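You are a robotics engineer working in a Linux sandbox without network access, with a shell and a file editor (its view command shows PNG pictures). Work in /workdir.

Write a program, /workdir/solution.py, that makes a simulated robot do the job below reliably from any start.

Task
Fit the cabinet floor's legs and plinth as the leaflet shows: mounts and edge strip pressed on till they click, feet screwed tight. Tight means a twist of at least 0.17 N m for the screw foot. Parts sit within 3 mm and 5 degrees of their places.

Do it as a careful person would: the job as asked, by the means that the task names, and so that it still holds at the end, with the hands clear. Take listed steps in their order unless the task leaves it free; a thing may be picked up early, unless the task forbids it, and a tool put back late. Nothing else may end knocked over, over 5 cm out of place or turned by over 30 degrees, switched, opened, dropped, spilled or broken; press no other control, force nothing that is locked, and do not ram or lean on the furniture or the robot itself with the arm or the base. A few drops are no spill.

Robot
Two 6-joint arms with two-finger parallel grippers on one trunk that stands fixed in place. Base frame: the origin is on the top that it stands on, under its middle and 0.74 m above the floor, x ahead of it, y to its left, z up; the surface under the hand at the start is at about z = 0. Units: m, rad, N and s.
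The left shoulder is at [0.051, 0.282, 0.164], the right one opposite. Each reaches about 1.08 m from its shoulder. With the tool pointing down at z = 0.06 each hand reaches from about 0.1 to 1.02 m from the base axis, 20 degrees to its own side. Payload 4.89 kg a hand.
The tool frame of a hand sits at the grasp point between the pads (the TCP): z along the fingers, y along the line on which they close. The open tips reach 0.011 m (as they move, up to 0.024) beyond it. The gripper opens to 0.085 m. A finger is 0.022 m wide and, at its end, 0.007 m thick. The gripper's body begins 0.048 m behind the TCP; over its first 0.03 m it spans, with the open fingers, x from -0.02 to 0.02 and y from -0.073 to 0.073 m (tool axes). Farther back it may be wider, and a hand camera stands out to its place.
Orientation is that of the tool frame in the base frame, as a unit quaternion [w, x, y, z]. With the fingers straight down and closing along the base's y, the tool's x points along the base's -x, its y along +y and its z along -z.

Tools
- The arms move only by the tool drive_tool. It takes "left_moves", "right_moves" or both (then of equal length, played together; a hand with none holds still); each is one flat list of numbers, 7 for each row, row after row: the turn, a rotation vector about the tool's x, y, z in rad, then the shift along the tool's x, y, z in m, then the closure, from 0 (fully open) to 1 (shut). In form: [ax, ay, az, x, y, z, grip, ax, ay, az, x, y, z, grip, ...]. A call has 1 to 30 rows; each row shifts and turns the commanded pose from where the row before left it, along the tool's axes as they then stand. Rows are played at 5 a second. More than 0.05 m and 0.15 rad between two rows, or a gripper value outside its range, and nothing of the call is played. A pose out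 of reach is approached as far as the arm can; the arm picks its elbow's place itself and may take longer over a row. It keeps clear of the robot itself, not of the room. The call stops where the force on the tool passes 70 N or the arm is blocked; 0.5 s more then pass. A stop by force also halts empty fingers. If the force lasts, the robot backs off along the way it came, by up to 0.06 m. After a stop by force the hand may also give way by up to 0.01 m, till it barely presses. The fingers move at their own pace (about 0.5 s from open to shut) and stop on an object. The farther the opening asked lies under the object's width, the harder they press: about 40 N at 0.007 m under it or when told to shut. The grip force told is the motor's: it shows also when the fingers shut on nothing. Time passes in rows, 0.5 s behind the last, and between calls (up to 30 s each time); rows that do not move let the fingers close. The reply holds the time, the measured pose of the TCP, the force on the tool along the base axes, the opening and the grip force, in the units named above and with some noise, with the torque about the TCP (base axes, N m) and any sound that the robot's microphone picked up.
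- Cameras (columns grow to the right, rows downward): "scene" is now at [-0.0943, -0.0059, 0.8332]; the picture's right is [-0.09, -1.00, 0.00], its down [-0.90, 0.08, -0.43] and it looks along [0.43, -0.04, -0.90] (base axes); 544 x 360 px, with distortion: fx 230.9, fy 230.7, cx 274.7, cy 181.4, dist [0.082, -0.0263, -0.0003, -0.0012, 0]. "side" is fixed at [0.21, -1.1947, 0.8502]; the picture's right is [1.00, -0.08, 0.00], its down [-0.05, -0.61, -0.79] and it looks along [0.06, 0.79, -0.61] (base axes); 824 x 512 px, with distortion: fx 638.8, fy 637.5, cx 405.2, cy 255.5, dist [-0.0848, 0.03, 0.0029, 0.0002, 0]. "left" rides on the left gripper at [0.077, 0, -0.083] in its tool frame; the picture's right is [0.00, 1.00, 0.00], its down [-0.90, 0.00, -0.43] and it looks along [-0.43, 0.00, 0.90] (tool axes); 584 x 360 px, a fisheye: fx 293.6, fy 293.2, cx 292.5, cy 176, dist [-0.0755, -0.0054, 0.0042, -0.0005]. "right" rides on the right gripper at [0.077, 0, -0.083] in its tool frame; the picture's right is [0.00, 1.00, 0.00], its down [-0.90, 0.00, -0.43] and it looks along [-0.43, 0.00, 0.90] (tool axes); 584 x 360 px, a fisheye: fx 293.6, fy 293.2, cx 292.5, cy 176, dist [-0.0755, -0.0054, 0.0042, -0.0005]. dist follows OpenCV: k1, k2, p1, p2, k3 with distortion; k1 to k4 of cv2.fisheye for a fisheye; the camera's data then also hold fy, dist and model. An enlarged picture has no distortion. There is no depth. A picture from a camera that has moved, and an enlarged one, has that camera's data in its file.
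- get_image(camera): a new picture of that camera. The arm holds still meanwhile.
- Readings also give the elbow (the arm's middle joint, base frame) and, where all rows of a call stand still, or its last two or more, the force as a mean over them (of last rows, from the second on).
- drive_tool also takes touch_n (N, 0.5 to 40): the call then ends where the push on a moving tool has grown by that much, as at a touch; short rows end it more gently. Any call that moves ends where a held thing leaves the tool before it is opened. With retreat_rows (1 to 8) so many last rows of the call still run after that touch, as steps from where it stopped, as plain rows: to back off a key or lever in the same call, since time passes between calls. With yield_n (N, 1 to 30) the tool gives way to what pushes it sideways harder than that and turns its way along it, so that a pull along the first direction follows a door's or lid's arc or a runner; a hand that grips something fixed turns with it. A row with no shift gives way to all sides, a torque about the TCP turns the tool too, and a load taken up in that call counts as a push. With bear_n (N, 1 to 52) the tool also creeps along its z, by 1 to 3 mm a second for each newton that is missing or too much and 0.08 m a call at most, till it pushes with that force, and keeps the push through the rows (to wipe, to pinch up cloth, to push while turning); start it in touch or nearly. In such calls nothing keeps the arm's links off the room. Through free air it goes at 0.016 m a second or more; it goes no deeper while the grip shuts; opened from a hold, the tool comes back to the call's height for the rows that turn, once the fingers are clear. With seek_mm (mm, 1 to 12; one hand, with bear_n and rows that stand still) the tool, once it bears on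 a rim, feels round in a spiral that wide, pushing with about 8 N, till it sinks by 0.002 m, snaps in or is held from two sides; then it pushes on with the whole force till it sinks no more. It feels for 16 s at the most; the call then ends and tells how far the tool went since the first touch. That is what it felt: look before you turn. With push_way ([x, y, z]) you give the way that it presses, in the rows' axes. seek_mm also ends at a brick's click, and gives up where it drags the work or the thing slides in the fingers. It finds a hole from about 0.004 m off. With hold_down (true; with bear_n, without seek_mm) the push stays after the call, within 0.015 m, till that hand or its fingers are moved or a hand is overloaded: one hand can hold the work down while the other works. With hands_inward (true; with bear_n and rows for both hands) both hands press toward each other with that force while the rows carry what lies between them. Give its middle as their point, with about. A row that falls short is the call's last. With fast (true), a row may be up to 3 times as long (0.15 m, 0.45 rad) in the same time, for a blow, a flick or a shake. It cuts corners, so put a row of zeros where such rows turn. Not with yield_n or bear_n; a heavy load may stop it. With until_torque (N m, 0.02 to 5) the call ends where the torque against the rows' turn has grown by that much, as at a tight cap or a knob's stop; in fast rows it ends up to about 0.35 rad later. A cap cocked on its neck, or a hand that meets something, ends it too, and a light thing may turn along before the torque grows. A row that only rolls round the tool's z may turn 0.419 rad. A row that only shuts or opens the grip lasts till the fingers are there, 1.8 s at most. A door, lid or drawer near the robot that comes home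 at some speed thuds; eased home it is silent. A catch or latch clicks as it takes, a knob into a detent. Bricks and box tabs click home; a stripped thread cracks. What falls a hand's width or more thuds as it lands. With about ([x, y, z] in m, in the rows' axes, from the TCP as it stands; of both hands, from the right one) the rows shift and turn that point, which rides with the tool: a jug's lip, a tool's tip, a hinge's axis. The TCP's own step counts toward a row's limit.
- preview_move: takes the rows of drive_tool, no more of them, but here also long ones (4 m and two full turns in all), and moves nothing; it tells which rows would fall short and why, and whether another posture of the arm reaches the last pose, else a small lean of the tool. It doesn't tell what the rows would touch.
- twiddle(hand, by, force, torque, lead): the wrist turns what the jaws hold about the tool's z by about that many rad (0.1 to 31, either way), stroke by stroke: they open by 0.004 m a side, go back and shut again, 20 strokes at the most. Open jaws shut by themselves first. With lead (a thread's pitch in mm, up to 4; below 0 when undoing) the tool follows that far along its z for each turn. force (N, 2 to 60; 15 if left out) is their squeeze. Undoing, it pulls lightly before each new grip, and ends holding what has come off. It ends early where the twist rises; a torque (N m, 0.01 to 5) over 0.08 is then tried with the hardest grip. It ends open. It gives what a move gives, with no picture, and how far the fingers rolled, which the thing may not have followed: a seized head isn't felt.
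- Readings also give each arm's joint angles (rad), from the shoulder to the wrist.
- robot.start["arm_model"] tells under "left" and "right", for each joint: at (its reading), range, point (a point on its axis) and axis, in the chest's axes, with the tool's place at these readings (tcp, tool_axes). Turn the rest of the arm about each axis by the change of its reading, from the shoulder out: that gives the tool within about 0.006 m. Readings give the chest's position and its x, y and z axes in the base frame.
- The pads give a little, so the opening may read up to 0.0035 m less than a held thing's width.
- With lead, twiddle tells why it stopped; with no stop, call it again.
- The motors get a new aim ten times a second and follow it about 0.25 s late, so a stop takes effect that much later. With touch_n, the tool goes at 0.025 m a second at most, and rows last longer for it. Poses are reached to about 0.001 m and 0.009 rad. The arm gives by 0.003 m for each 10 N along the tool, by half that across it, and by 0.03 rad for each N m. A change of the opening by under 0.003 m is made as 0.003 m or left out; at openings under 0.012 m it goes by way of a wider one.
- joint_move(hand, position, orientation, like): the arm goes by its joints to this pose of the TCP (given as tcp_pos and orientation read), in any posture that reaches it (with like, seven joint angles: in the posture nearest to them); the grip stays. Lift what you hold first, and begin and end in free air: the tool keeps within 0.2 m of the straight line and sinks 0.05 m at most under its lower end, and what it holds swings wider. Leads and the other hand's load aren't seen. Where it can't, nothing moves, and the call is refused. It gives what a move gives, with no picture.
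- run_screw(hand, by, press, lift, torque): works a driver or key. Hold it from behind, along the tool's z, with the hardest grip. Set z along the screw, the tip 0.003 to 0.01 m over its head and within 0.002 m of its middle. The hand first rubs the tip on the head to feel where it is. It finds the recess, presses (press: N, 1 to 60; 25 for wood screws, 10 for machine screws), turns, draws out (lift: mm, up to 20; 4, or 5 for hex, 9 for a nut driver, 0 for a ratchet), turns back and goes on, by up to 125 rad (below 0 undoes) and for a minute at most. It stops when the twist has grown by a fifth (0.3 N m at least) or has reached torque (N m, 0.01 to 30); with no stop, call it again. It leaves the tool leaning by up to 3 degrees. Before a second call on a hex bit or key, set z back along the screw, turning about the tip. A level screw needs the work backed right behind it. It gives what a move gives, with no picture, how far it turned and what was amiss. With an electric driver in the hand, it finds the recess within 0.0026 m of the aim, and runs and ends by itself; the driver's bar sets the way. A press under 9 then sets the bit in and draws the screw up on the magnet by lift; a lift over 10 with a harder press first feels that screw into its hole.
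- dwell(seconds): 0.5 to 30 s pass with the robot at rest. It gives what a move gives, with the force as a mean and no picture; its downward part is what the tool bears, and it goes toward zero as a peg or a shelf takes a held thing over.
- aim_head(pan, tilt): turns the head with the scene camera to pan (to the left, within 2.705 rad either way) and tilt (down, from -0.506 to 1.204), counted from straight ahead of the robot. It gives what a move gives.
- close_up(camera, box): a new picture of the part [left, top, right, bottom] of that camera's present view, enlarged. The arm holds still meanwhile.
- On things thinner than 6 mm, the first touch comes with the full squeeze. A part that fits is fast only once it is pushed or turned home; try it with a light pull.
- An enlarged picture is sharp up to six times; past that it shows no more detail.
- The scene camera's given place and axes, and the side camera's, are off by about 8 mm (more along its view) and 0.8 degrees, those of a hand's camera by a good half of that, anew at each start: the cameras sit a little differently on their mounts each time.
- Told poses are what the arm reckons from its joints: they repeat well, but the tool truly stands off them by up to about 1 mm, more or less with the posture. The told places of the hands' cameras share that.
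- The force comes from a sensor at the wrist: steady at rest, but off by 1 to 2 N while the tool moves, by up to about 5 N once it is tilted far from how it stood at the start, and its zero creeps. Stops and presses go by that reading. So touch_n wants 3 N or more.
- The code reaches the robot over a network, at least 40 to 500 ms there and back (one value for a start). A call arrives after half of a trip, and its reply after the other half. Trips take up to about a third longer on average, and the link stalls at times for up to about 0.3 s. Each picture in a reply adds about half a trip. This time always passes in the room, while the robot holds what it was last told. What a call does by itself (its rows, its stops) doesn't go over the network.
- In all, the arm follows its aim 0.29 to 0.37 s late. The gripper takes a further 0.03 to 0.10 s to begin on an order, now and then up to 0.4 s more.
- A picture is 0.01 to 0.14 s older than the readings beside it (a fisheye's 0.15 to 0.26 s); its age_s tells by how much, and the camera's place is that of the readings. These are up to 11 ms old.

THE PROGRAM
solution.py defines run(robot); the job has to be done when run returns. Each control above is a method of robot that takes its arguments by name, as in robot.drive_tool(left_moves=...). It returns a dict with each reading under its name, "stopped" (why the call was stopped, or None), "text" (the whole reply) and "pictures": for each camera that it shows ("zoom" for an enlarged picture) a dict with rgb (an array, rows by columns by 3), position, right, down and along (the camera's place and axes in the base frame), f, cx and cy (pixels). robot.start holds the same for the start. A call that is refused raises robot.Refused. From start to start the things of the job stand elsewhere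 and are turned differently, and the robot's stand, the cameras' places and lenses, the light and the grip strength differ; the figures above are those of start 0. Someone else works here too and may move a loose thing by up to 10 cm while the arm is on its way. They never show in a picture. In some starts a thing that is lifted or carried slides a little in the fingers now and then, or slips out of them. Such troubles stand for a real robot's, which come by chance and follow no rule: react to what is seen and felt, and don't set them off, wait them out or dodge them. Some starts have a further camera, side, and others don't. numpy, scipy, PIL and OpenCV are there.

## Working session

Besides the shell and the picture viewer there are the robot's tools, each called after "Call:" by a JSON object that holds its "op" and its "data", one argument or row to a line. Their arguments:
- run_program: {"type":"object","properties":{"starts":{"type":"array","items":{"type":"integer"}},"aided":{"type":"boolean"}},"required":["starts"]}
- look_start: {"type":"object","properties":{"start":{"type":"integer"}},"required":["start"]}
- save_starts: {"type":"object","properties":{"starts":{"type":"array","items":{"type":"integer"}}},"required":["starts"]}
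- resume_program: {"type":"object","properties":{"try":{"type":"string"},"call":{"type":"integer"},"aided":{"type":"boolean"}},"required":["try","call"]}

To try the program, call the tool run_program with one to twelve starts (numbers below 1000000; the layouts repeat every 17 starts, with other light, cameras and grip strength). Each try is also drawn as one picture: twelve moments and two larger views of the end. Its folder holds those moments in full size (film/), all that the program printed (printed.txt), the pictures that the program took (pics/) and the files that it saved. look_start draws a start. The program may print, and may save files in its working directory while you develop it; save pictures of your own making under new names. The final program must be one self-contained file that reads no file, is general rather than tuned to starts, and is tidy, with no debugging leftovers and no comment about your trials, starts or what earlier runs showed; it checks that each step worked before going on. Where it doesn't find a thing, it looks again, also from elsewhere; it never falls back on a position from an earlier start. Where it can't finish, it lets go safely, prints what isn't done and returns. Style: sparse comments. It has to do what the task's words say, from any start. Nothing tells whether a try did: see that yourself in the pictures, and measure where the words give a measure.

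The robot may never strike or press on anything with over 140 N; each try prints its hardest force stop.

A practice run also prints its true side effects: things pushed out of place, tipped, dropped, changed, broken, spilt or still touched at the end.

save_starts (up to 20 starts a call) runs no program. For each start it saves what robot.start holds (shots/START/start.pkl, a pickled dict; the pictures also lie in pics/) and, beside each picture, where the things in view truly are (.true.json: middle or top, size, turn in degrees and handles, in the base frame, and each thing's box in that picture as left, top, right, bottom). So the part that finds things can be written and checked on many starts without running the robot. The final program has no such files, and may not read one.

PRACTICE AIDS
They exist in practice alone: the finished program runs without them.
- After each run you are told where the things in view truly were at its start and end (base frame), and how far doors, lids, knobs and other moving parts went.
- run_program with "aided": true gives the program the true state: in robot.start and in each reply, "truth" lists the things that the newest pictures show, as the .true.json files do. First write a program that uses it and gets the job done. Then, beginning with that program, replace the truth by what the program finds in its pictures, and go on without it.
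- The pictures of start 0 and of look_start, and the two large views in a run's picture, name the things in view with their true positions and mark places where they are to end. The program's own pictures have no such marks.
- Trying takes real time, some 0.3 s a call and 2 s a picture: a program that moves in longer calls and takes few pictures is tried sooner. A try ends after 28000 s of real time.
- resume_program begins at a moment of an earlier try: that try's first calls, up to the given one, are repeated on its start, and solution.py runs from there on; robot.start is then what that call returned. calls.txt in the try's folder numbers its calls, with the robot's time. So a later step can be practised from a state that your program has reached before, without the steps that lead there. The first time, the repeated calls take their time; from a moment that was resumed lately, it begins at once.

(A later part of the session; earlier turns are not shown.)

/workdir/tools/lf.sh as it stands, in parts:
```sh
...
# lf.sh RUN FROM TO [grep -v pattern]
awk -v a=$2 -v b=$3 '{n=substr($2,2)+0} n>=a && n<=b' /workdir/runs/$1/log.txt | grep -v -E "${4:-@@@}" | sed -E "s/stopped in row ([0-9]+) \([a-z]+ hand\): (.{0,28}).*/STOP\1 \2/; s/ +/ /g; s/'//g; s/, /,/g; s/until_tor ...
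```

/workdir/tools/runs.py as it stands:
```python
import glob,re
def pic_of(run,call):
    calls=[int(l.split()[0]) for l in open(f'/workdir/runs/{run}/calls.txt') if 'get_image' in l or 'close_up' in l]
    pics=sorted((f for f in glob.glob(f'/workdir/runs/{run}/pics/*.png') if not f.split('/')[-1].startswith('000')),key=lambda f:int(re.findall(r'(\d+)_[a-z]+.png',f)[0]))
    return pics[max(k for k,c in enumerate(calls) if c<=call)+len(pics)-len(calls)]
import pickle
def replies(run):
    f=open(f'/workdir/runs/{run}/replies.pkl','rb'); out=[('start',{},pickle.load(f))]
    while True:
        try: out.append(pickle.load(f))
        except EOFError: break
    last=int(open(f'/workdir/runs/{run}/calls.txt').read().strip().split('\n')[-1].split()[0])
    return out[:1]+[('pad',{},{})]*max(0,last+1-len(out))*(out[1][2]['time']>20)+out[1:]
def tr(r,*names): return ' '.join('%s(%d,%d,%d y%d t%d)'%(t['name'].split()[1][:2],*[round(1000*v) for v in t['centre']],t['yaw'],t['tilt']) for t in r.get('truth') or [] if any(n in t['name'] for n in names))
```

```bash
cd /workdir; n=$(grep -n "fill ======== foot" runs/050_start87/log.txt | tail -1 | cut -d: -f1); tail -n +$n runs/050_start87/log.txt | grep -vE "look |follow_panel" | sed -E 's/ T \[[^]]*\] gap/ gap/; s/q5 [-0-9.]+//; s/\{.touch_n.: ([0-9]+)\}/t\1/' | cut -c3-150 | head -90
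```

```text
061 #459 fill ======== foot True loose 0 [2.8s]
061 #459 next_move right board (340.4,360.6,46.8) cost 1.0 w12 lean 0,0 FINAL to (186.5,158.6,29.7) 
065 #461 inspect err (0.1,-0.3,-0.2) yaw -0.0 tilt 0.3/0 
071 #463      r t6 13 p (340.6,360.1,84.0) F [-1.1, -0.6, 0.1] gap 0.0256   
074 #465 take True gap 12.0 
081 #468      r t6 8 p (186.2,157.7,156.2) F [-1.2, -0.7, -2.1] gap 0.012   
084 #469 watch from (-11.8,240.3,-206.8) in tool 
084 #471 check_hold 0.83 err (0.2,0.4,0.5) yaw -0.4 tilt 0.5/0 hold (0.6,0.2,75.8) 
087 #474 check_hold 0.84 err (0.3,-0.0,0.5) yaw -0.3 tilt 0.7/0 hold (0.1,0.3,75.9) 
094 #476      r t5 12 p (186.3,157.9,105.7) F [-1.3, -1.1, 2.3] gap 0.012   
094 #476 lower (0.9) 
096 #477 slide_on True h (0.9) 
100 #480 fill ======== board True loose 0 [2.1s]
109 #485 track_plinth 0.95 err (0.4,0.7,0.1) yaw 0.5 tilt 6.5/7 off (-0.2,1.0,-0.3) lean 6.1 
109 #485 next_move right strip (351.8,-70.1,8.1) cost 1.6 w18 lean 0,6 FINAL to (180.4,158.4,94.0) 
113 #487 inspect err (73.1,-1.6,-0.8) yaw -0.0 tilt 0.2/0 
119 #489      r t6 13 p (352.5,-70.1,28.6) F [-1.6, -0.6, 0.0] gap 0.0324   
123 #491 take True gap 18.4 
130 #494      r t6 8 p (177.5,158.3,160.5) F [-1.7, -0.8, -0.2] gap 0.0184   
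133 #495 watch from (11.2,-285.6,-136.3) in tool 
133 #497 check_hold 0.71 err (7.6,-71.2,0.7) yaw -0.2 tilt 6.6/7 hold (2.5,-0.1,28.2) 
136 #500 check_hold 0.75 err (6.9,-67.5,-0.3) yaw 0.2 tilt 6.7/6 hold (6.2,-0.2,29.4) 
139 #503 check_hold 0.77 err (6.0,-64.5,0.5) yaw 0.2 tilt 6.1/6 hold (8.8,-0.3,29.2) 
142 #506 check_hold 0.73 err (6.4,-60.7,0.1) yaw -0.2 tilt 6.7/7 hold (13.0,-0.2,29.7) 
147 #508      r t5 4 p (178.5,146.5,133.4) F [-1.9, -0.2, 0.6] gap 0.0184   
147 #508 lower (9.5) 
149 #509      r {'bear_n': 10, 'yield_n': 2} 5 p (178.4,146.6,130.0) F [-3.4, -1.9, 8.6] gap 0.0184   
151 #510      r {'bear_n': 10, 'yield_n': 2} 5 p (178.4,146.5,129.9) F [-4.0, 0.4, 10.8] gap 0.0184   
168 #511      r {'bear_n': 12, 'seek_mm': 4} 5 p (178.3,146.5,129.6) F [-3.0, -3.2, 7.0] gap 0.0188   
170 #512      r {'bear_n': 10, 'yield_n': 2} 5 p (178.2,146.7,129.5) F [-3.4, -1.6, 8.8] gap 0.0188   
170 #512 cap False h (5.6) 
183 #519 track_plinth 0.95 err (-0.4,0.4,0.2) yaw -0.6 tilt 8.3/8 off (5.0,1.5,-0.8) lean 8.1 
188 #522      r t6 7 p (175.4,140.1,160.5) F [-1.6, -0.4, -0.1] gap 0.0188   
192 #523 watch from (9.2,-280.0,-146.7) in tool 
192 #525 check_hold 0.71 err (5.7,-60.8,2.7) yaw -0.2 tilt 9.1/9 hold (13.9,-0.2,28.1) 
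196 #528 check_hold 0.77 err (6.7,-61.4,0.6) yaw -0.6 tilt 7.9/8 hold (12.6,-0.3,28.3) 
200 #530      r t5 4 p (175.5,140.9,132.1) F [-2.0, -0.5, 3.7] gap 0.0184   
200 #530 lower (10.3) 
202 #531      r {'bear_n': 10, 'yield_n': 2} 5 p (175.6,141.4,131.6) F [-2.3, -1.6, 9.1] gap 0.0184   
220 #532      r {'bear_n': 12, 'seek_mm': 4} 5 p (173.8,145.7,128.2) F [-2.6, -3.1, 9.7] gap 0.0184   
222 #533      r {'bear_n': 10, 'yield_n': 2} 5 p (173.7,145.9,128.2) F [-2.5, 0.1, 8.8] gap 0.0184   
222 #533 cap False h (6.8) 
236 #541 track_plinth 0.70 err (-4.5,21.2,1.3) yaw 0.3 tilt 9.3/7 off (-0.7,0.9,0.2) lean 9.1 
242 #544      r t6 8 p (172.9,146.3,158.4) F [-0.9, -0.6, -0.7] gap 0.0184   
245 #545 watch from (15.2,-278.3,-148.7) in tool 
245 #547 check_hold 0.54 err (5.3,-62.0,5.1) yaw 0.2 tilt 9.7/11 hold (13.1,-0.4,26.9) 
249 #550 check_hold 0.73 err (6.1,-59.5,1.9) yaw 0.3 tilt 10.0/10 hold (16.2,-0.3,27.8) 
252 #553 check_hold 0.69 err (5.6,-59.2,-0.0) yaw -0.1 tilt 9.2/9 hold (16.7,-0.3,27.9) 
257 #555      r t5 4 p (173.5,141.7,131.7) F [-0.8, -0.6, 2.2] gap 0.0184   
257 #555 lower (9.7) 
259 #556      r {'bear_n': 10, 'yield_n': 2} 5 p (173.7,141.9,130.4) F [-1.8, -0.7, 8.5] gap 0.0184   
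276 #557      r {'bear_n': 12, 'seek_mm': 4} 5 p (173.4,138.1,126.6) F [-1.8, 0.3, 9.1] gap 0.0184   
278 #558      r {'bear_n': 10, 'yield_n': 2} 5 p (173.4,138.2,126.6) F [-2.1, -0.1, 11.5] gap 0.0184   
278 #558 cap False h (5.0) 
290 #565 track_plinth 0.67 err (-6.1,37.0,1.4) yaw -0.8 tilt 9.0/7 off (1.3,1.1,0.2) lean 8.8 
290 #565 seat SETBACK a strip did not go in
296 #567 check_hold 0.94 err (58.5,0.3,4.2) yaw -0.0 tilt 2.6/4 hold (17.6,-0.3,26.9) 
302 #569      r t4 13 p (438.1,-359.8,26.6) F [-1.2, -0.5, 1.8] gap 0.0184   stopped in row 13 (right hand): the force on the tool changed by as muc
314 #576 review strip True err (0.3,0.2,0.6) yaw -0.0 tilt 14.0/0 z [0.  0.2 1. ] [3.5s]
314 #576 inspect err (0.3,0.2,0.6) yaw -0.0 tilt 14.0/0 [3.5s]
314 #576 next_move NONE 
330 #582 review strip True err (-0.4,-0.0,0.8) yaw -0.0 tilt 14.0/0 z [ 0.  -0.2  1. ] [3.5s]
330 #582 next_move NONE 
347 #588 review strip True err (0.3,-0.0,1.6) yaw 0.1 tilt 28.2/0 z [ 0.  -0.5  0.9] [3.6s]
347 #588 next_move NONE 
365 #594 review strip True err (-0.5,-0.1,0.1) yaw 0.1 tilt 0.0/0 z [ 0. -0.  1.] [3.7s]
365 #594 next_move left strip (361.5,-360.1,8.1) cost 1.7 w18 lean 0,9 FINAL to (176.7,156.7,95.0) 
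390 #599 inspect err (-0.6,-0.1,0.2) yaw 0.0 tilt 0.1/0 
396 #601      l t6 13 p (361.2,-360.0,29.3) F [1.4, -0.9, 1.1] gap 0.0324   
400 #603 take True gap 18.8 
411 #607      l t6 8 p (173.1,157.8,161.2) F [2.3, -0.7, 0.3] gap 0.0184   
420 #609 watch from (-6.9,311.9,-55.3) in tool 
420 #611 check_hold 0.88 err (0.5,-0.9,0.2) yaw -0.3 tilt 9.0/9 hold (-0.9,-0.1,28.8) 
423 #614 check_hold 0.93 err (0.8,-0.6,0.4) yaw -0.3 tilt 8.9/9 hold (-1.1,-0.1,27.9) 
428 #616      l t5 4 p (173.3,157.2,132.6) F [2.2, -0.2, 2.1] gap 0.0184   
428 #616 lower (9.5) 
430 #617      l {'bear_n': 10, 'yield_n': 2} 5 p (173.1,157.2,127.1) F [2.0, 0.4, 4.1] gap 0.0184   
432 #618      l {'bear_n': 10, 'yield_n': 2} 5 p (173.2,156.9,126.9) F [0.6, 0.8, 9.6] gap 0.0184   
449 #619      l {'bear_n': 12, 'seek_mm': 4} 5 p (174.9,153.4,123.1) F [3.1, 0.3, 6.2] gap 0.0184   
451 #620      l {'bear_n': 10, 'yield_n': 2} 5 p (174.7,153.2,123.0) F [2.6, 1.9, 12.2] gap 0.0184   
454 #621      l {'bear_n': 32, 'yield_n': 2} 8 p (179.7,153.8,120.1) F [-3.2, -1.1, 28.2] gap 0.0188   
456 #622      l {'bear_n': 2, 'yield_n': 2} 8 p (179.2,155.1,120.3) F [1.6, -0.4, 1.4] gap 0.0188   
456 #622 cap True h (-0.0) 
460 #625 fill ======== strip True loose 1 [27.8s]
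468 #629 track_plinth 0.84 err (-6.8,53.6,3.5) yaw 0.5 tilt 5.0/8 off (1.7,-1.0,0.2) lean 4.7 
477 #632      l t4 12 p (177.0,156.3,134.1) F [1.9, -0.8, 1.7] gap 0.0   stopped in row 12 (left hand): the force on the tool changed by as much as 
480 #633      l {'bear_n': 12, 'yield_n': 2} 8 p (179.6,157.3,133.5) F [1.2, -1.8, 11.2] gap 0.0   
482 #634      l {'bear_n': 32, 'yield_n': 2} 8 p (183.6,157.7,133.6) F [-3.4, -1.3, 29.7] gap 0.0   
485 #635      l {'bear_n': 42, 'yield_n': 2} 8 p (186.9,158.6,133.3) F [-5.7, 0.8, 41.9] gap 0.0  HEARD pop 
487 #636      l {'bear_n': 2, 'yield_n': 2} 8 p (184.5,159.7,134.4) F [1.5, 0.0, 1.3] gap 0.0   
```

View /workdir/runs/050_start87/film.png

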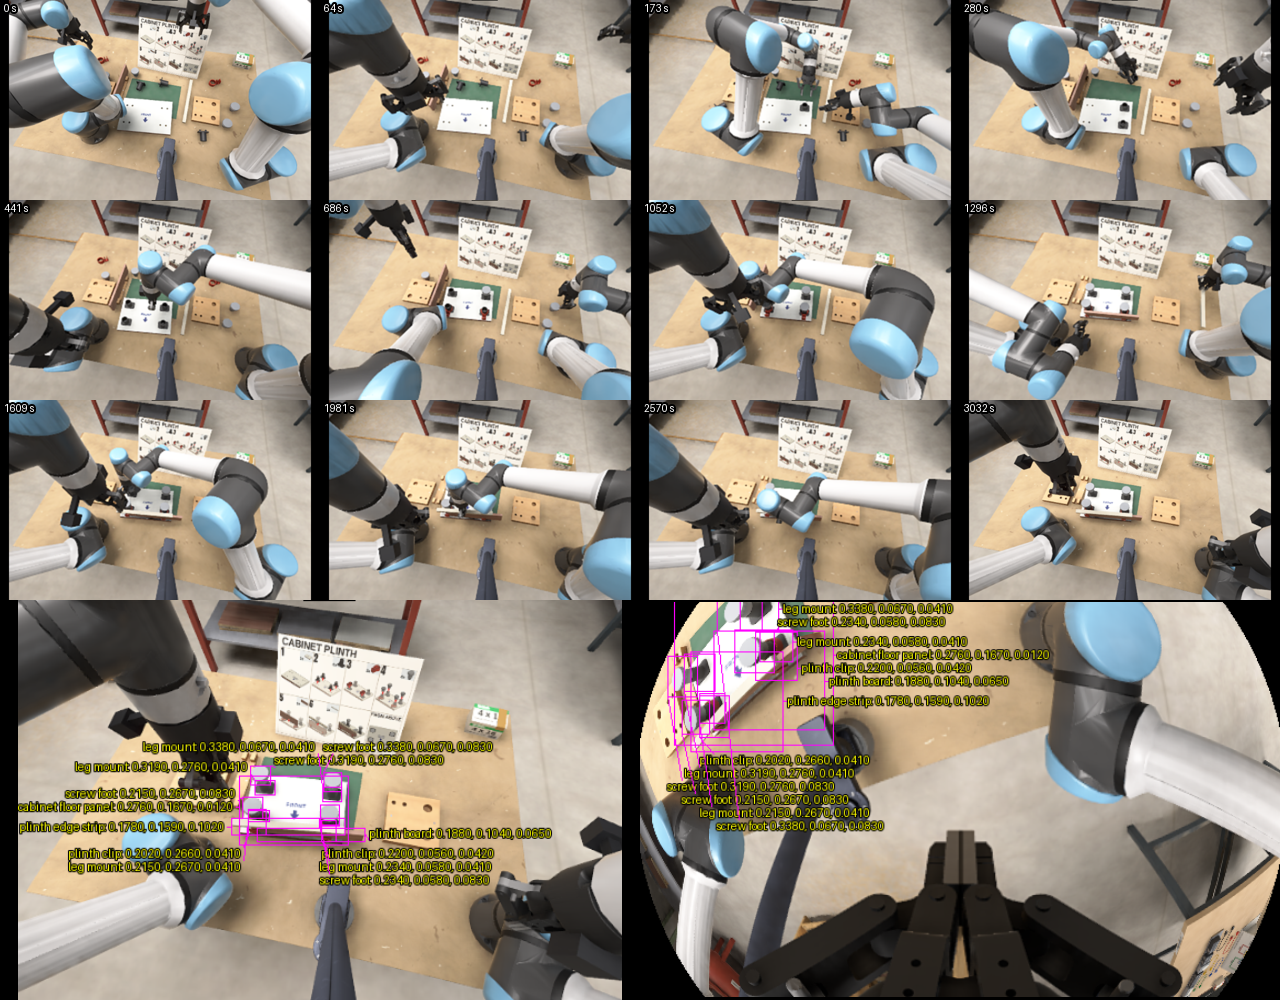

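```bash
cd /workdir && for s in 94 95 98; do echo == $s; grep -E "review strip|NONE|next_move.*strip|SETBACK|search strip" runs/050_start$s/log.txt | cut -c1-130; done; echo == 89; grep -B42 -A8 "clip did not go in" runs/050_start89/log.txt | grep -vE "look |follow_panel" | sed -E 's/ T \[[^]]*\] gap/ gap/; s/q5 [-0-9.]+//; s/\{.touch_n.: ([0-9]+)\}/t\1/' | cut -c3-140 | head -40; echo == 91;  grep -B4 -A6 "SETBACK" runs/050_start91/log.txt | cut -c1-150
```

```text
== 94
  544 #242 inspect SETBACK a clip is not where it was
  544 #242 take SETBACK a clip is not where it was
  670 #270 review strip True err (-0.1,0.9,0.2) yaw -0.0 tilt 14.3/0 z [-0.  -0.2  1. ] [3.4s]
  993 #417 screw SETBACK a foot was not gripped well
 1002 #422 inspect SETBACK a foot is not where it was
 1002 #422 take SETBACK a foot is not where it was
 1363 #586 next_move NONE 
 1382 #594 review strip True err (0.9,0.2,0.3) yaw 0.0 tilt 14.0/0 z [-0.   0.2  1. ] [3.8s]
 1382 #594 next_move NONE 
 1400 #601 review strip True err (0.4,-0.2,-0.1) yaw -0.1 tilt 0.1/0 z [-0. -0.  1.] [3.8s]
 1400 #601 next_move left strip (340.4,-210.2,7.9) cost 1.6 w18 lean 0,6 FINAL to (162.3,-5.7,93.9) 
== 95
  339 #133 review strip True err (-1.4,-0.6,0.4) yaw 0.4 tilt 14.2/0 z [0.  0.2 1. ] [4.0s]
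  575 #239 take SETBACK the right arm was held up (stopped in row 6 (right hand): the held thing left the tool; the commanded pose
  588 #247 review strip True err (0.3,-0.4,0.0) yaw 0.3 tilt 14.2/0 z [-0.  -0.2  1. ] [4.0s]
 1260 #532 next_move NONE 
 1272 #538 review strip True err (0.2,0.5,0.6) yaw 0.4 tilt 13.5/0 z [-0.  -0.2  1. ] [3.8s]
 1272 #538 next_move NONE 
 1288 #544 review strip True err (0.1,0.5,0.1) yaw 0.4 tilt 12.9/0 z [-0.  -0.2  1. ] [3.7s]
 1288 #544 next_move NONE 
 1305 #550 review strip True err (0.0,0.3,-0.0) yaw 0.4 tilt 12.3/0 z [-0.  -0.2  1. ] [3.6s]
 1305 #550 next_move NONE 
 1321 #556 review strip True err (0.3,0.3,0.3) yaw 0.4 tilt 11.7/0 z [-0.  -0.2  1. ] [3.8s]
 1321 #556 next_move NONE 
 1337 #562 review strip True err (0.2,0.2,-0.3) yaw 0.5 tilt 11.4/0 z [-0.  -0.2  1. ] [3.5s]
 1337 #562 next_move NONE 
 1353 #568 review strip True err (0.1,0.0,-0.6) yaw 0.4 tilt 3.0/0 z [0.  0.1 1. ] [3.5s]
 1353 #568 next_move right strip (357.1,-374.0,7.4) cost 2.5 w18 lean 20,21 FINAL to (443.5,-143.4,93.7) 
== 98
  412 #175 seat SETBACK the right arm was held up (stopped in row 19 (right hand): the held thing left the tool; the commanded pos
  606 #273 take SETBACK the left arm was held up (stopped in row 5 (left hand): the held thing left the tool; the commanded pose i
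  620 #282 review strip True err (0.3,0.1,0.2) yaw 0.0 tilt 14.1/0 z [-0.  -0.2  1. ] [3.6s]
 1123 #525 next_move NONE 
 1135 #531 review strip True err (-0.9,0.1,0.2) yaw 0.0 tilt 13.8/0 z [-0.   0.2  1. ] [3.5s]
 1135 #531 next_move NONE 
 1149 #537 review strip True err (-0.2,0.1,-0.6) yaw 0.0 tilt 0.1/0 z [-0.  0.  1.] [3.5s]
 1149 #537 next_move left strip (339.8,-259.9,7.4) cost 1.8 w18 lean 0,6 FINAL to (260.1,84.0,94.0) 
== 89
485 #199 fill ======== mount True loose 0 [5.6s]
485 #199 next_move left clip (353.0,320.1,14.1) cost 1.7 w44 lean 0,0 FINAL to (391.7,-52.4,26.3) 
490 #201 inspect err (-0.2,-0.3,-0.6) yaw 0.2 tilt 0.7/0 
496 #203      l t6 13 p (352.9,306.1,25.7) F [-0.2, 0.7, 0.8] gap 0.0576   
499 #205 take True gap 44.0 
505 #208      l t6 7 p (391.6,-51.8,123.4) F [0.4, 0.4, -0.1] gap 0.044   
514 #210 watch from (46.0,-215.0,-91.4) in tool 
514 #212 check_hold 0.73 err (-0.2,-0.3,-0.8) yaw -0.2 tilt 0.3/0 hold (0.1,-0.0,26.5) 
517 #215 check_hold 0.71 err (0.5,-1.0,-0.7) yaw 0.0 tilt 0.2/1 hold (0.2,0.1,26.5) 
524 #217      l t5 18 p (391.2,-52.0,61.5) F [0.3, 0.5, 0.4] gap 0.044   
524 #217 lower (8.6) 
524 #218      l {'bear_n': 10} 5 p (391.1,-52.1,60.5) F [0.7, 0.6, 0.5] gap 0.044   
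526 #219      l {'bear_n': 10} 5 p (391.1,-52.1,60.6) F [0.7, 0.2, 0.2] gap 0.044   
526 #219 slide_on False h (7.7) 
536 #224      l t6 8 p (390.9,-51.9,123.1) F [-0.1, 0.3, 0.4] gap 0.044   
540 #225 watch from (46.5,-216.0,-90.1) in tool 
540 #227 check_hold 0.71 err (0.2,-0.3,-0.0) yaw -0.7 tilt 0.6/1 hold (0.2,0.2,26.1) 
542 #230 check_hold 0.72 err (0.4,-0.7,-1.1) yaw -0.0 tilt 0.8/0 hold (0.3,-0.1,26.6) 
549 #232      l t5 18 p (390.3,-52.0,60.9) F [-0.2, 0.2, 0.4] gap 0.044   
549 #232 lower (8.2) 
550 #233      l {'bear_n': 10} 5 p (390.3,-52.0,61.0) F [0.1, 0.3, -0.2] gap 0.044   
551 #234      l {'bear_n': 10} 5 p (390.3,-52.0,61.0) F [0.2, 0.6, 0.1] gap 0.044   
551 #234 slide_on False h (8.3) 
561 #239      l t6 7 p (391.4,-51.9,123.4) F [0.5, 1.0, 0.6] gap 0.044   
565 #240 watch from (46.6,-216.1,-90.1) in tool 
565 #242 check_hold 0.74 err (0.7,-0.4,-1.0) yaw -0.1 tilt 0.4/1 hold (0.3,0.1,26.4) 
568 #245 check_hold 0.68 err (0.1,-1.3,-0.9) yaw 0.5 tilt 1.5/0 hold (0.3,0.0,27.3) 
574 #247      l t5 18 p (390.5,-51.9,62.6) F [2.0, -0.4, 1.1] gap 0.044   
574 #247 lower (9.1) 
575 #248      l {'bear_n': 10} 5 p (390.6,-51.9,62.1) F [0.8, 0.4, 1.8] gap 0.044   
576 #249      l {'bear_n': 10} 5 p (390.4,-51.9,61.4) F [0.7, 0.1, 1.5] gap 0.044   
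576 #249 slide_on False h (7.9) 
578 #250 seat SETBACK a clip did not go in
581 #252 check_hold 0.74 err (0.2,-0.5,-0.8) yaw 0.0 tilt 0.3/2 hold (0.3,-0.4,26.4) 
587 #254      l t4 13 p (572.8,148.7,25.8) F [-0.2, 0.2, 0.9] gap 0.044   stopped in row 13 (left hand): the force on the tool changed by 
591 #257 inspect err (0.0,0.3,0.6) yaw -0.2 tilt 0.1/0 
605 #264 review board True err (-0.2,-0.1,-0.1) yaw 0.0 tilt 0.1/0 z [0. 0. 1.] 
== 91
   90 #37 survey pa83(304,-63.9,12.2) bo62(290.2,110.9,46.9) le93(606,-78,133.3) bl94(250.2,233.1,12.1) bl86(250.5,-432.8,12.4) mo91(109.1,82.5,19.4) 
   90 #37 next_move right mount (112.9,281.6,26.9) cost 1.8 w34 lean 17,15 FINAL to (354.0,42.1,21.3) 
  133 #41 inspect err (1.9,-5.9,7.2) yaw -85.5 tilt 32.0/95 
  139 #43      r {'touch_n': 6} 13 p (119.6,276.7,52.6) F [0.8, 0.0, 1.1] T [0.03, 0.08, 0.02] gap 0.0484 q5 -1.038  stopped in row 12 (right hand): t
  139 #43 take SETBACK the fingers met something on the way to a mount
  143 #46 look (113.9,280.1,27.2) True 
  148 #48 look (113.9,280.1,27.2) True 
  148 #48 review mount True err (-0.9,0.3,0.4) yaw 0.2 tilt 95.2/95 z [-0.7 -0.7 -0.1] 
  179 #52 look (104.4,188.7,19.7) True [14.0s]
  183 #54 look (104.4,188.7,19.7) True 
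  183 #54 review foot True err (0.2,0.5,0.1) yaw 0.0 tilt 72.5/73 z [-1.  -0.   0.3] [14.3s]
```

```bash
cd /workdir && python - <<'E'
import sys; sys.path[:0]=['tools']
from runs import replies
import numpy as np
R=replies('050_start89')
for c in 216,217,218,219:
    n,kw,o=R[c]; print(c,n,{k:(np.round(np.reshape(v,(-1,7)).sum(0),4) if 'moves' in k else v) for k,v in kw.items()}); print('  ',o['text'][:700].replace('\n',' | ') if c in(217,218) else '', o['left_tcp_pos'], o['left_joint angles'], o['right_tcp_pos'], o['right_joint angles'])
E
```

```text
216 drive_tool {'left_moves': array([ 5.7000e-03,  2.4000e-03, -1.1100e-02,  4.0000e-04, -1.0000e-04,
       -6.0000e-04,  1.7324e+00])}
    [0.3915, -0.0524, 0.1058] [0.723, 0.328, 0.0, 1.833, 2.154, 1.564, -0.922] [0.2835, -0.0237, 0.1899] [1.105, 0.01, 0.0, 2.332, 2.777, 2.269, 1.588]
217 drive_tool {'left_moves': array([0.00000e+00, 0.00000e+00, 0.00000e+00, 2.00000e-04, 5.00000e-04,
       5.39000e-02, 1.03944e+01]), 'touch_n': 5}
   time: 523.5 | left_tcp_pos: [0.3912, -0.052, 0.0615] | left_orientation: [-0.004, 0.733, 0.681, -0.004] | left_force: [0.3, 0.5, 0.4] | left_torque: [-0.07, 0.03, 0.01] | left_finger_gap: 0.044 | left_grip_force: 35.8 | left_joint angles: [0.723, 0.393, 0.0, 1.878, 2.264, 1.564, -0.922] | left_elbow: [0.1769, 0.3079, 0.557] | left hand out of reach, approached as far as the arm can: row 16 (row 16: the arm would meet the other arm; short by 0.003 m and 0.0 rad) | right_tcp_pos: [0.2835, -0.0237, 0.1899] | right_orientation: [0.371, 0.291, 0.873, 0.124] | right_force: [1.1, 2.0, -2.8] | right_torque: [-0.21, -0.14, -0.17] | right_finger_gap: 0.0436 | right_grip_force: 0.0 | right_joint angles: [1.105, 0.01, 0.0, 2.332, 2.77 [0.3912, -0.052, 0.0615] [0.723, 0.393, 0.0, 1.878, 2.264, 1.564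, -0.922] [0.2835, -0.0237, 0.1899] [1.105, 0.01, 0.0, 2.332, 2.777, 2.269, 1.588]
218 drive_tool {'left_moves': array([0.    , 0.    , 0.    , 0.    , 0.    , 0.    , 2.8873]), 'bear_n': 10, 'push_way': [0.003121325791941676, 0.008803287590402534, 0.9999563787750453]}
   time: 524.5 | left_tcp_pos: [0.3911, -0.0521, 0.0605] | left_orientation: [-0.004, 0.733, 0.681, -0.004] | left_force: [0.7, 0.6, 0.5] | left_torque: [-0.07, 0.1, 0.0] | left_finger_gap: 0.044 | left_grip_force: 36.1 | left_joint angles: [0.723, 0.394, 0.0, 1.88, 2.265, 1.564, -0.922] | left_elbow: [0.178, 0.3071, 0.5568] | left hand out of reach, approached as far as the arm can: row 1 (row 1: the arm would meet the robot's body; short by 0.0 m and 0.0 rad) | right_tcp_pos: [0.2835, -0.0238, 0.1899] | right_orientation: [0.371, 0.291, 0.873, 0.124] | right_force: [1.0, 2.0, -2.7] | right_torque: [-0.21, -0.15, -0.17] | right_finger_gap: 0.0436 | right_grip_force: 0.1 | right_joint angles: [1.105, 0.01, 0.0, 2.332, 2.777,  [0.3911, -0.0521, 0.0605] [0.723, 0.394, 0.0, 1.88, 2.265, 1.564, -0.922] [0.2835, -0.0238, 0.1899] [1.105, 0.01, 0.0, 2.332, 2.777, 2.269, 1.588]
219 drive_tool {'left_moves': array([0.    , 0.    , 0.    , 0.    , 0.    , 0.    , 2.8873]), 'bear_n': 10, 'push_way': [0.003121325791941676, 0.008803287590402534, 0.9999563787750453]}
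    [0.3911, -0.0521, 0.0606] [0.723, 0.394, 0.0, 1.88, 2.265, 1.564, -0.922] [0.2835, -0.0238, 0.1899] [1.105, 0.01, 0.0, 2.332, 2.777, 2.269, 1.588]
```

```bash
cd /workdir && cat > exp/r7.py <<'E'
import sys,glob,re; sys.path[:0]=['/workdir/tools']
from runs import replies
for d in sorted(sum((glob.glob(f'/workdir/runs/{p}_*') for p in sys.argv[1:]),[])):
    run=d.split('/')[-1]; out=[]
    for c,(n,kw,o) in enumerate(replies(run)[1:],1):
        for l in o.get('text','').split('\n'):
            if 'out of reach' in l: out.append('#%d %s'%(c,re.sub(r'out of reach, approached as far as the arm can: |the arm would ','',l)[:120]))
    if out: print(run,len(out)); [print('    ',l) for l in out[:3]]
E
python exp/r7.py 046 049 050
```

```text
046_start70 1
     #435 right hand row 12 (row 12: meet the robot's body; short by 0.004 m and 0.0 rad)
049_start79 1
     #98 left hand row 12 (row 12: meet the robot's body; short by 0.004 m and 0.0 rad)
049_start80 1
     #379 left hand row 12 (row 12: meet the robot's body; short by 0.004 m and 0.0 rad)
050_start89 12
     #217 left hand row 16 (row 16: meet the other arm; short by 0.003 m and 0.0 rad)
     #218 left hand row 1 (row 1: meet the robot's body; short by 0.0 m and 0.0 rad)
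     #219 left hand row 1 (row 1: meet the robot's body; short by 0.0 m and 0.0 rad)
050_start90 1
     #536 left hand row 1 (row 1: meet the other arm; short by 0.015 m and 0.0 rad)
050_start92 3
     #231 left hand row 15 (row 15: meet the other arm; short by 0.003 m and 0.0 rad)
     #232 left hand row 1 (row 1: meet the robot's body; short by 0.0 m and 0.0 rad)
     #233 left hand row 1 (row 1: meet the robot's body; short by 0.0 m and 0.0 rad)
050_start95 1
     #587 right hand row 6 (row 6: meet the robot's body; short by 0.0 m and 0.0 rad)
```

```bash
cd /workdir && wc -l src/*.py && cat src/k_carry.py
```

```text
    89 src/a_geom.py
    77 src/b_solid.py
   190 src/c_arm.py
    97 src/d_kit.py
   111 src/e_view.py
    93 src/f_fit.py
   290 src/g_find.py
   261 src/h_robot.py
   147 src/i_survey.py
   214 src/j_plan.py
   205 src/k_carry.py
   538 src/l_job.py
  2312 total


# ---------------------------------------------------------------- picking up and setting down

SQUEEZE = 0.008
SMALL_HOLD = np.array([0.01, 0.025, 0.025, 0.0015, 0.0015, 0.0005])
LONG_HOLD = np.array([0.01, 0.03, 0.04, 0.001, 0.002, 0.0005])
LENGTHWISE = np.array([1e-4, 1e-4, 1e-4, 0.005, 1e-4, 1e-4])
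WIDER = np.array([1, 3, 3, 2, 2, 1])


class Carrier(Planner):
    def __init__(self, robot):
        super().__init__(robot)
        self.lost = []

    def lose(self, thing, where):
        self.things.remove(thing)
        self.lost.append((thing.kind, where * (1, 1, 0)))
        self.views = []

    def inspect(self, thing, view):
        """Checks a resting thing against a new picture and corrects its pose."""
        known = [t for t in self.things if t is not thing]
        seen = alone = refine(thing, [view], self.top, known)
        if thing.views:
            seen = refine(thing, [view] + thing.views[:4], self.top, known)
        if seen is alone or seen.score < SURE - 0.07 or seen.backing < max(0.5, alone.backing - 0.12):
            seen = alone
        if seen is not alone or seen.score > SURE:
            thing.T, thing.views = seen.T, seen.views
        elif not self.review(thing, [view]):
            raise Setback(f"a {thing.kind.name} is not where it was")

    def review(self, thing, views):
        """Works out afresh how a thing lies, from close above and from the side; tells whether it is still there."""
        kind, known = thing.kind, [t for t in self.things if t is not thing]
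        back, across = -LOOK_TURNS @ CAMERA[:3, 2], heading(yaw_of(thing.T) + math.pi / 2)
        if kind in LONG:
            looks = [(0.16, back[:, 2] > 0.9), (0.28, back @ across > 0.45), (0.28, back @ across < -0.45)]
        else:
            looks = [(0.17 + kind.radius, back[:, 2] > 0)] * 2
        for distance, chosen in looks[len(views):]:
            views += filter(None, [self.look(thing.centre(), distance, None, views, [thing], LOOK_TURNS[chosen])])
        seen = max(identify(kind, views, self.top, known, thing.T, True), refine(thing, views, self.top, known),
                   key=lambda t: t.score)
        seen, thing.doubted = prop_up(seen, views, self.top, known) if kind in LONG else seen, False
        if seen.score < SURE - 0.1:
            self.lose(thing, thing.centre())
        else:
            thing.T, thing.views = seen.T, seen.views
        return thing in self.things

    def fits(self, hand, T, but):
        return hand.clearance(hand.solve(T), self.solids(hand, but), hand_balls(hand.gap))[0] > -0.0005

    def take(self, move):
        """Picks a thing up; False if it lies otherwise than the move was planned for."""
        hand, thing = move.hand, move.thing
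        planned = thing.T @ move.grasp
        stand_off = planned @ shift(z=-STAND_OFF), [planned, moved(planned, Z * LIFT)]
        hand.opening, hand.aim = move.opening, planned
        self.go(hand, *stand_off)
        self.inspect(thing, hand.picture())
        T = thing.T @ move.grasp
        dist, angle = apart(planned, T)
        if dist > 0.012 or angle > 0.2 or not self.fits(hand, T, [thing]):
            hand.aim = None
            return False
        self.go(hand, *stand_off)
        self.views, thing.views = [], []
        self.close_on(hand, thing, T, move.width)
        hand.load, hand.origin, hand.aim, hand.exit = thing, thing.T, move.target @ move.grasp, moved(T, Z * LIFT)
        hand.leave()
        return True

    def close_on(self, hand, thing, T, width):
        """Moves in from a stand-off and grips."""
        hand.exit, opening = hand.T, hand.opening
        hand.move(T @ shift(z=-0.05))
        if hand.feel(T, 6) and apart(hand.T, T)[0] > 0.002:
            raise Setback(f"the fingers met something on the way to a {thing.kind.name}")
        hand.zero()
        hand.grip(width - SQUEEZE)
        if abs(hand.gap - width) > 0.0027:
            hand.grip(opening)
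            raise Setback(f"a {thing.kind.name} was not gripped well")
        hand.hold = inv(hand.T) @ thing.T

    def reach(self, thing, family, poses):
        """Brings a hand above the handiest of some tool poses at a thing; returns the hand and that pose."""
        costs = [self.holds(hand, thing, family, poses, family.cost, LIFT, 0).max(0) for hand in self.hands]
        if not np.isfinite(costs).any():
            raise NoWay(f"there is no room to push on the {thing.kind.name}")
        n, k = np.unravel_index(np.argmin(costs), np.shape(costs))
        hand, T = self.hands[n], poses[0] @ family.T[k]
        hand.opening = family.width
        self.go(hand, moved(T, LIFT * Z), [P @ family.T[k] for P in poses])
        hand.exit = hand.T
        hand.move(moved(T, 0.025 * Z))
        hand.zero()
        return hand, T

    def watch(self, hand):
        """The hands that see a held thing, once the other one has gone to see it from the side."""
        other, thing = hand.other, hand.load
        postures = hand.solve([hand.T, hand.exit, hand.T @ shift(z=-STAND_OFF), moved(hand.T, Z * -0.04)])
        solids = self.solids(other) + [s for q in postures if not np.isnan(q[0]) for s in hand.occupied(q)]
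        screens = self.solids(other, [thing]) + hand.shape(False)
        pts = apply(thing.T, np.vstack(thing.kind.corners))
        pts, options = pts[::1 + len(pts) // 20], []
        for extra in 0, 0.08, 0.16:
            q, back = self.vantages(other, thing.centre(), 0.21 + 0.7 * thing.kind.radius + extra, solids, lowest=0.3)
            cameras = other.links(q)[0] @ CAMERA
            unseen = hidden(np.tile(pts, (len(q), 1)), np.repeat(cameras[:, :3, 3], len(pts), 0), screens)
            ahead = (pts - cameras[:, None, :3, 3]) @ cameras[:, :3, :3]
            unseen = (unseen.reshape(-1, len(pts)) | (ahead[..., 1] > 0.15 * ahead[..., 2])).mean(1)
            options += zip(6 * unseen - 3 * np.abs(back @ hand.T[:3, 1]) + 0.1 * other.effort(q) + 8 * extra, q)
        return [hand] + [other] * any(self.drive(other, q) for _, q in sorted(options, key=lambda o: o[0])[:3])

    def check_hold(self, hand, views):
        """Measures how the thing sits between the fingers; a big turn or slide is believed only if it shows clearly."""
        thing, T = hand.load, hand.T
        if hand.dropped():
            raise Setback(f"a {thing.kind.name} slipped out")
        spread, turn = (LONG_HOLD, 0.05) if thing.kind.radius > 0.1 else (SMALL_HOLD, 0.2)
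        axes, down = frame(T[:3, 1], thing.T[:3, 2] + 0.01 * T[:3, 2]), T[:3, :3].T @ -Z * (1, 0, 1)
        slips = [(angle, drop, 0.1 + 0.15 * bool(angle) + 14 * abs(drop))
                 for angle in (0, turn, -turn) for drop in (0, 0.006, -0.006, 0.012)]
        blockers, best = self.blockers([thing]), (0.25, thing.T)
        for angle, drop, doubt in [(0, 0, 0)] + slips:
            trial = Thing(thing.kind, T @ pose(rot(Y * angle), drop * down) @ hand.hold)
            score = support(fit([trial], views, blockers, spread * (WIDER if doubt else 1), 0.005, axes))
            best = max(best, (score - doubt, trial.T), key=lambda b: b[0])
            if doubt and best[0] > 0.6:
                break
        thing.T = best[1]
        if thing.kind in LONG and len(views) > 1 and best[0] > 0.55:
            fit([thing], views, blockers, LENGTHWISE, 0.012, thing.T[:3, :3])
        if thing.kind is STRIP and abs(thing.T[2, 2]) > 0.9:
            thing.T = open_side(thing.T, views[:1])
        hand.hold = inv(T) @ thing.T
        return best[0]

    def hand_over(self, move):
        giver, taker, thing = move.hand, move.sequel.hand, move.thing
        self.go(giver, move.target @ move.grasp)
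        giver.exit = giver.T
        for _ in range(2):
            self.check_hold(giver, [hand.picture() for hand in self.watch(giver)])
        taker.opening = move.sequel.opening
        self.go(taker, thing.T @ move.sequel.grasp @ shift(z=-STAND_OFF))
        self.check_hold(giver, [giver.picture(), taker.picture()])
        self.close_on(taker, thing, thing.T @ move.sequel.grasp, move.sequel.width)
        taker.load, taker.origin, taker.exit = thing, self.homes.get(thing.kind, giver.origin), None
        self.let_go(giver)

    def let_go(self, hand):
        hand.grip(hand.opening + SQUEEZE + 0.01, 2)
        hand.load, hand.aim, hand.exit = None, None, hand.T @ shift(z=-STAND_OFF)
        hand.leave()

    def set_down(self, hand, target):
        thing, T = hand.load, target @ inv(hand.hold)
        self.go(hand, moved(T, Z * LIFT), [T])
        self.check_hold(hand, [hand.picture()])
        T = target @ inv(hand.hold)
        if not self.fits(hand, T, []):
            T = moved(hand.T, Z * -LIFT)
        hand.exit = hand.T
        hand.move(moved(T, Z * 0.03))
        hand.zero()
        hand.feel(moved(T, Z * -0.006), 4, 0.003)
        hand.relax()
        self.let_go(hand)
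        thing.T = moved(target, (thing.centre() - apply(target, thing.kind.middle)) * (1, 1, 0))
        self.inspect(thing, self.note(hand.picture()))

    def recover(self):
        """Brings the hands back into free air, empty."""
        for hand in self.hands:
            if hand.aim is not None:
                hand.failures, hand.aim = hand.failures + [hand.aim], None
                for thing in self.things:
                    thing.doubted |= gaps(thing.solids(), hand.T[None, :3, 3] * (1, 1, 0), most=0.2)[0] < 0.13
            if hand.load and hand.dropped():
                self.lose(hand.load, hand.T[:3, 3])
                hand.load = None
            if not hand.load and hand.gap > hand.opening + 0.0015:
                hand.grip(hand.gap + 0.008, 2)
            if hand.exit is not None:
                hand.relax()
                hand.leave()
        for hand in self.hands:
            if hand.load:
                self.set_down(hand, self.refuge(hand))

    def refuge(self, hand):
        """A pose on the bench in which the hand can leave what it holds; failing that, the one it came from."""
        kind = hand.load.kind
        poses = self.free_poses(hand.load, kind.rests[:5]) + [hand.origin]
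        T = np.array(poses) @ inv(hand.hold)
        cost = awkwardness(T) + self.tightness(hand, T, LIFT, self.solids(hand), hand.gap + 0.008)
        cost[-1] = -1 if kind is BOARD else min(cost[-1], 99)
        return poses[cost.argmin()]
```

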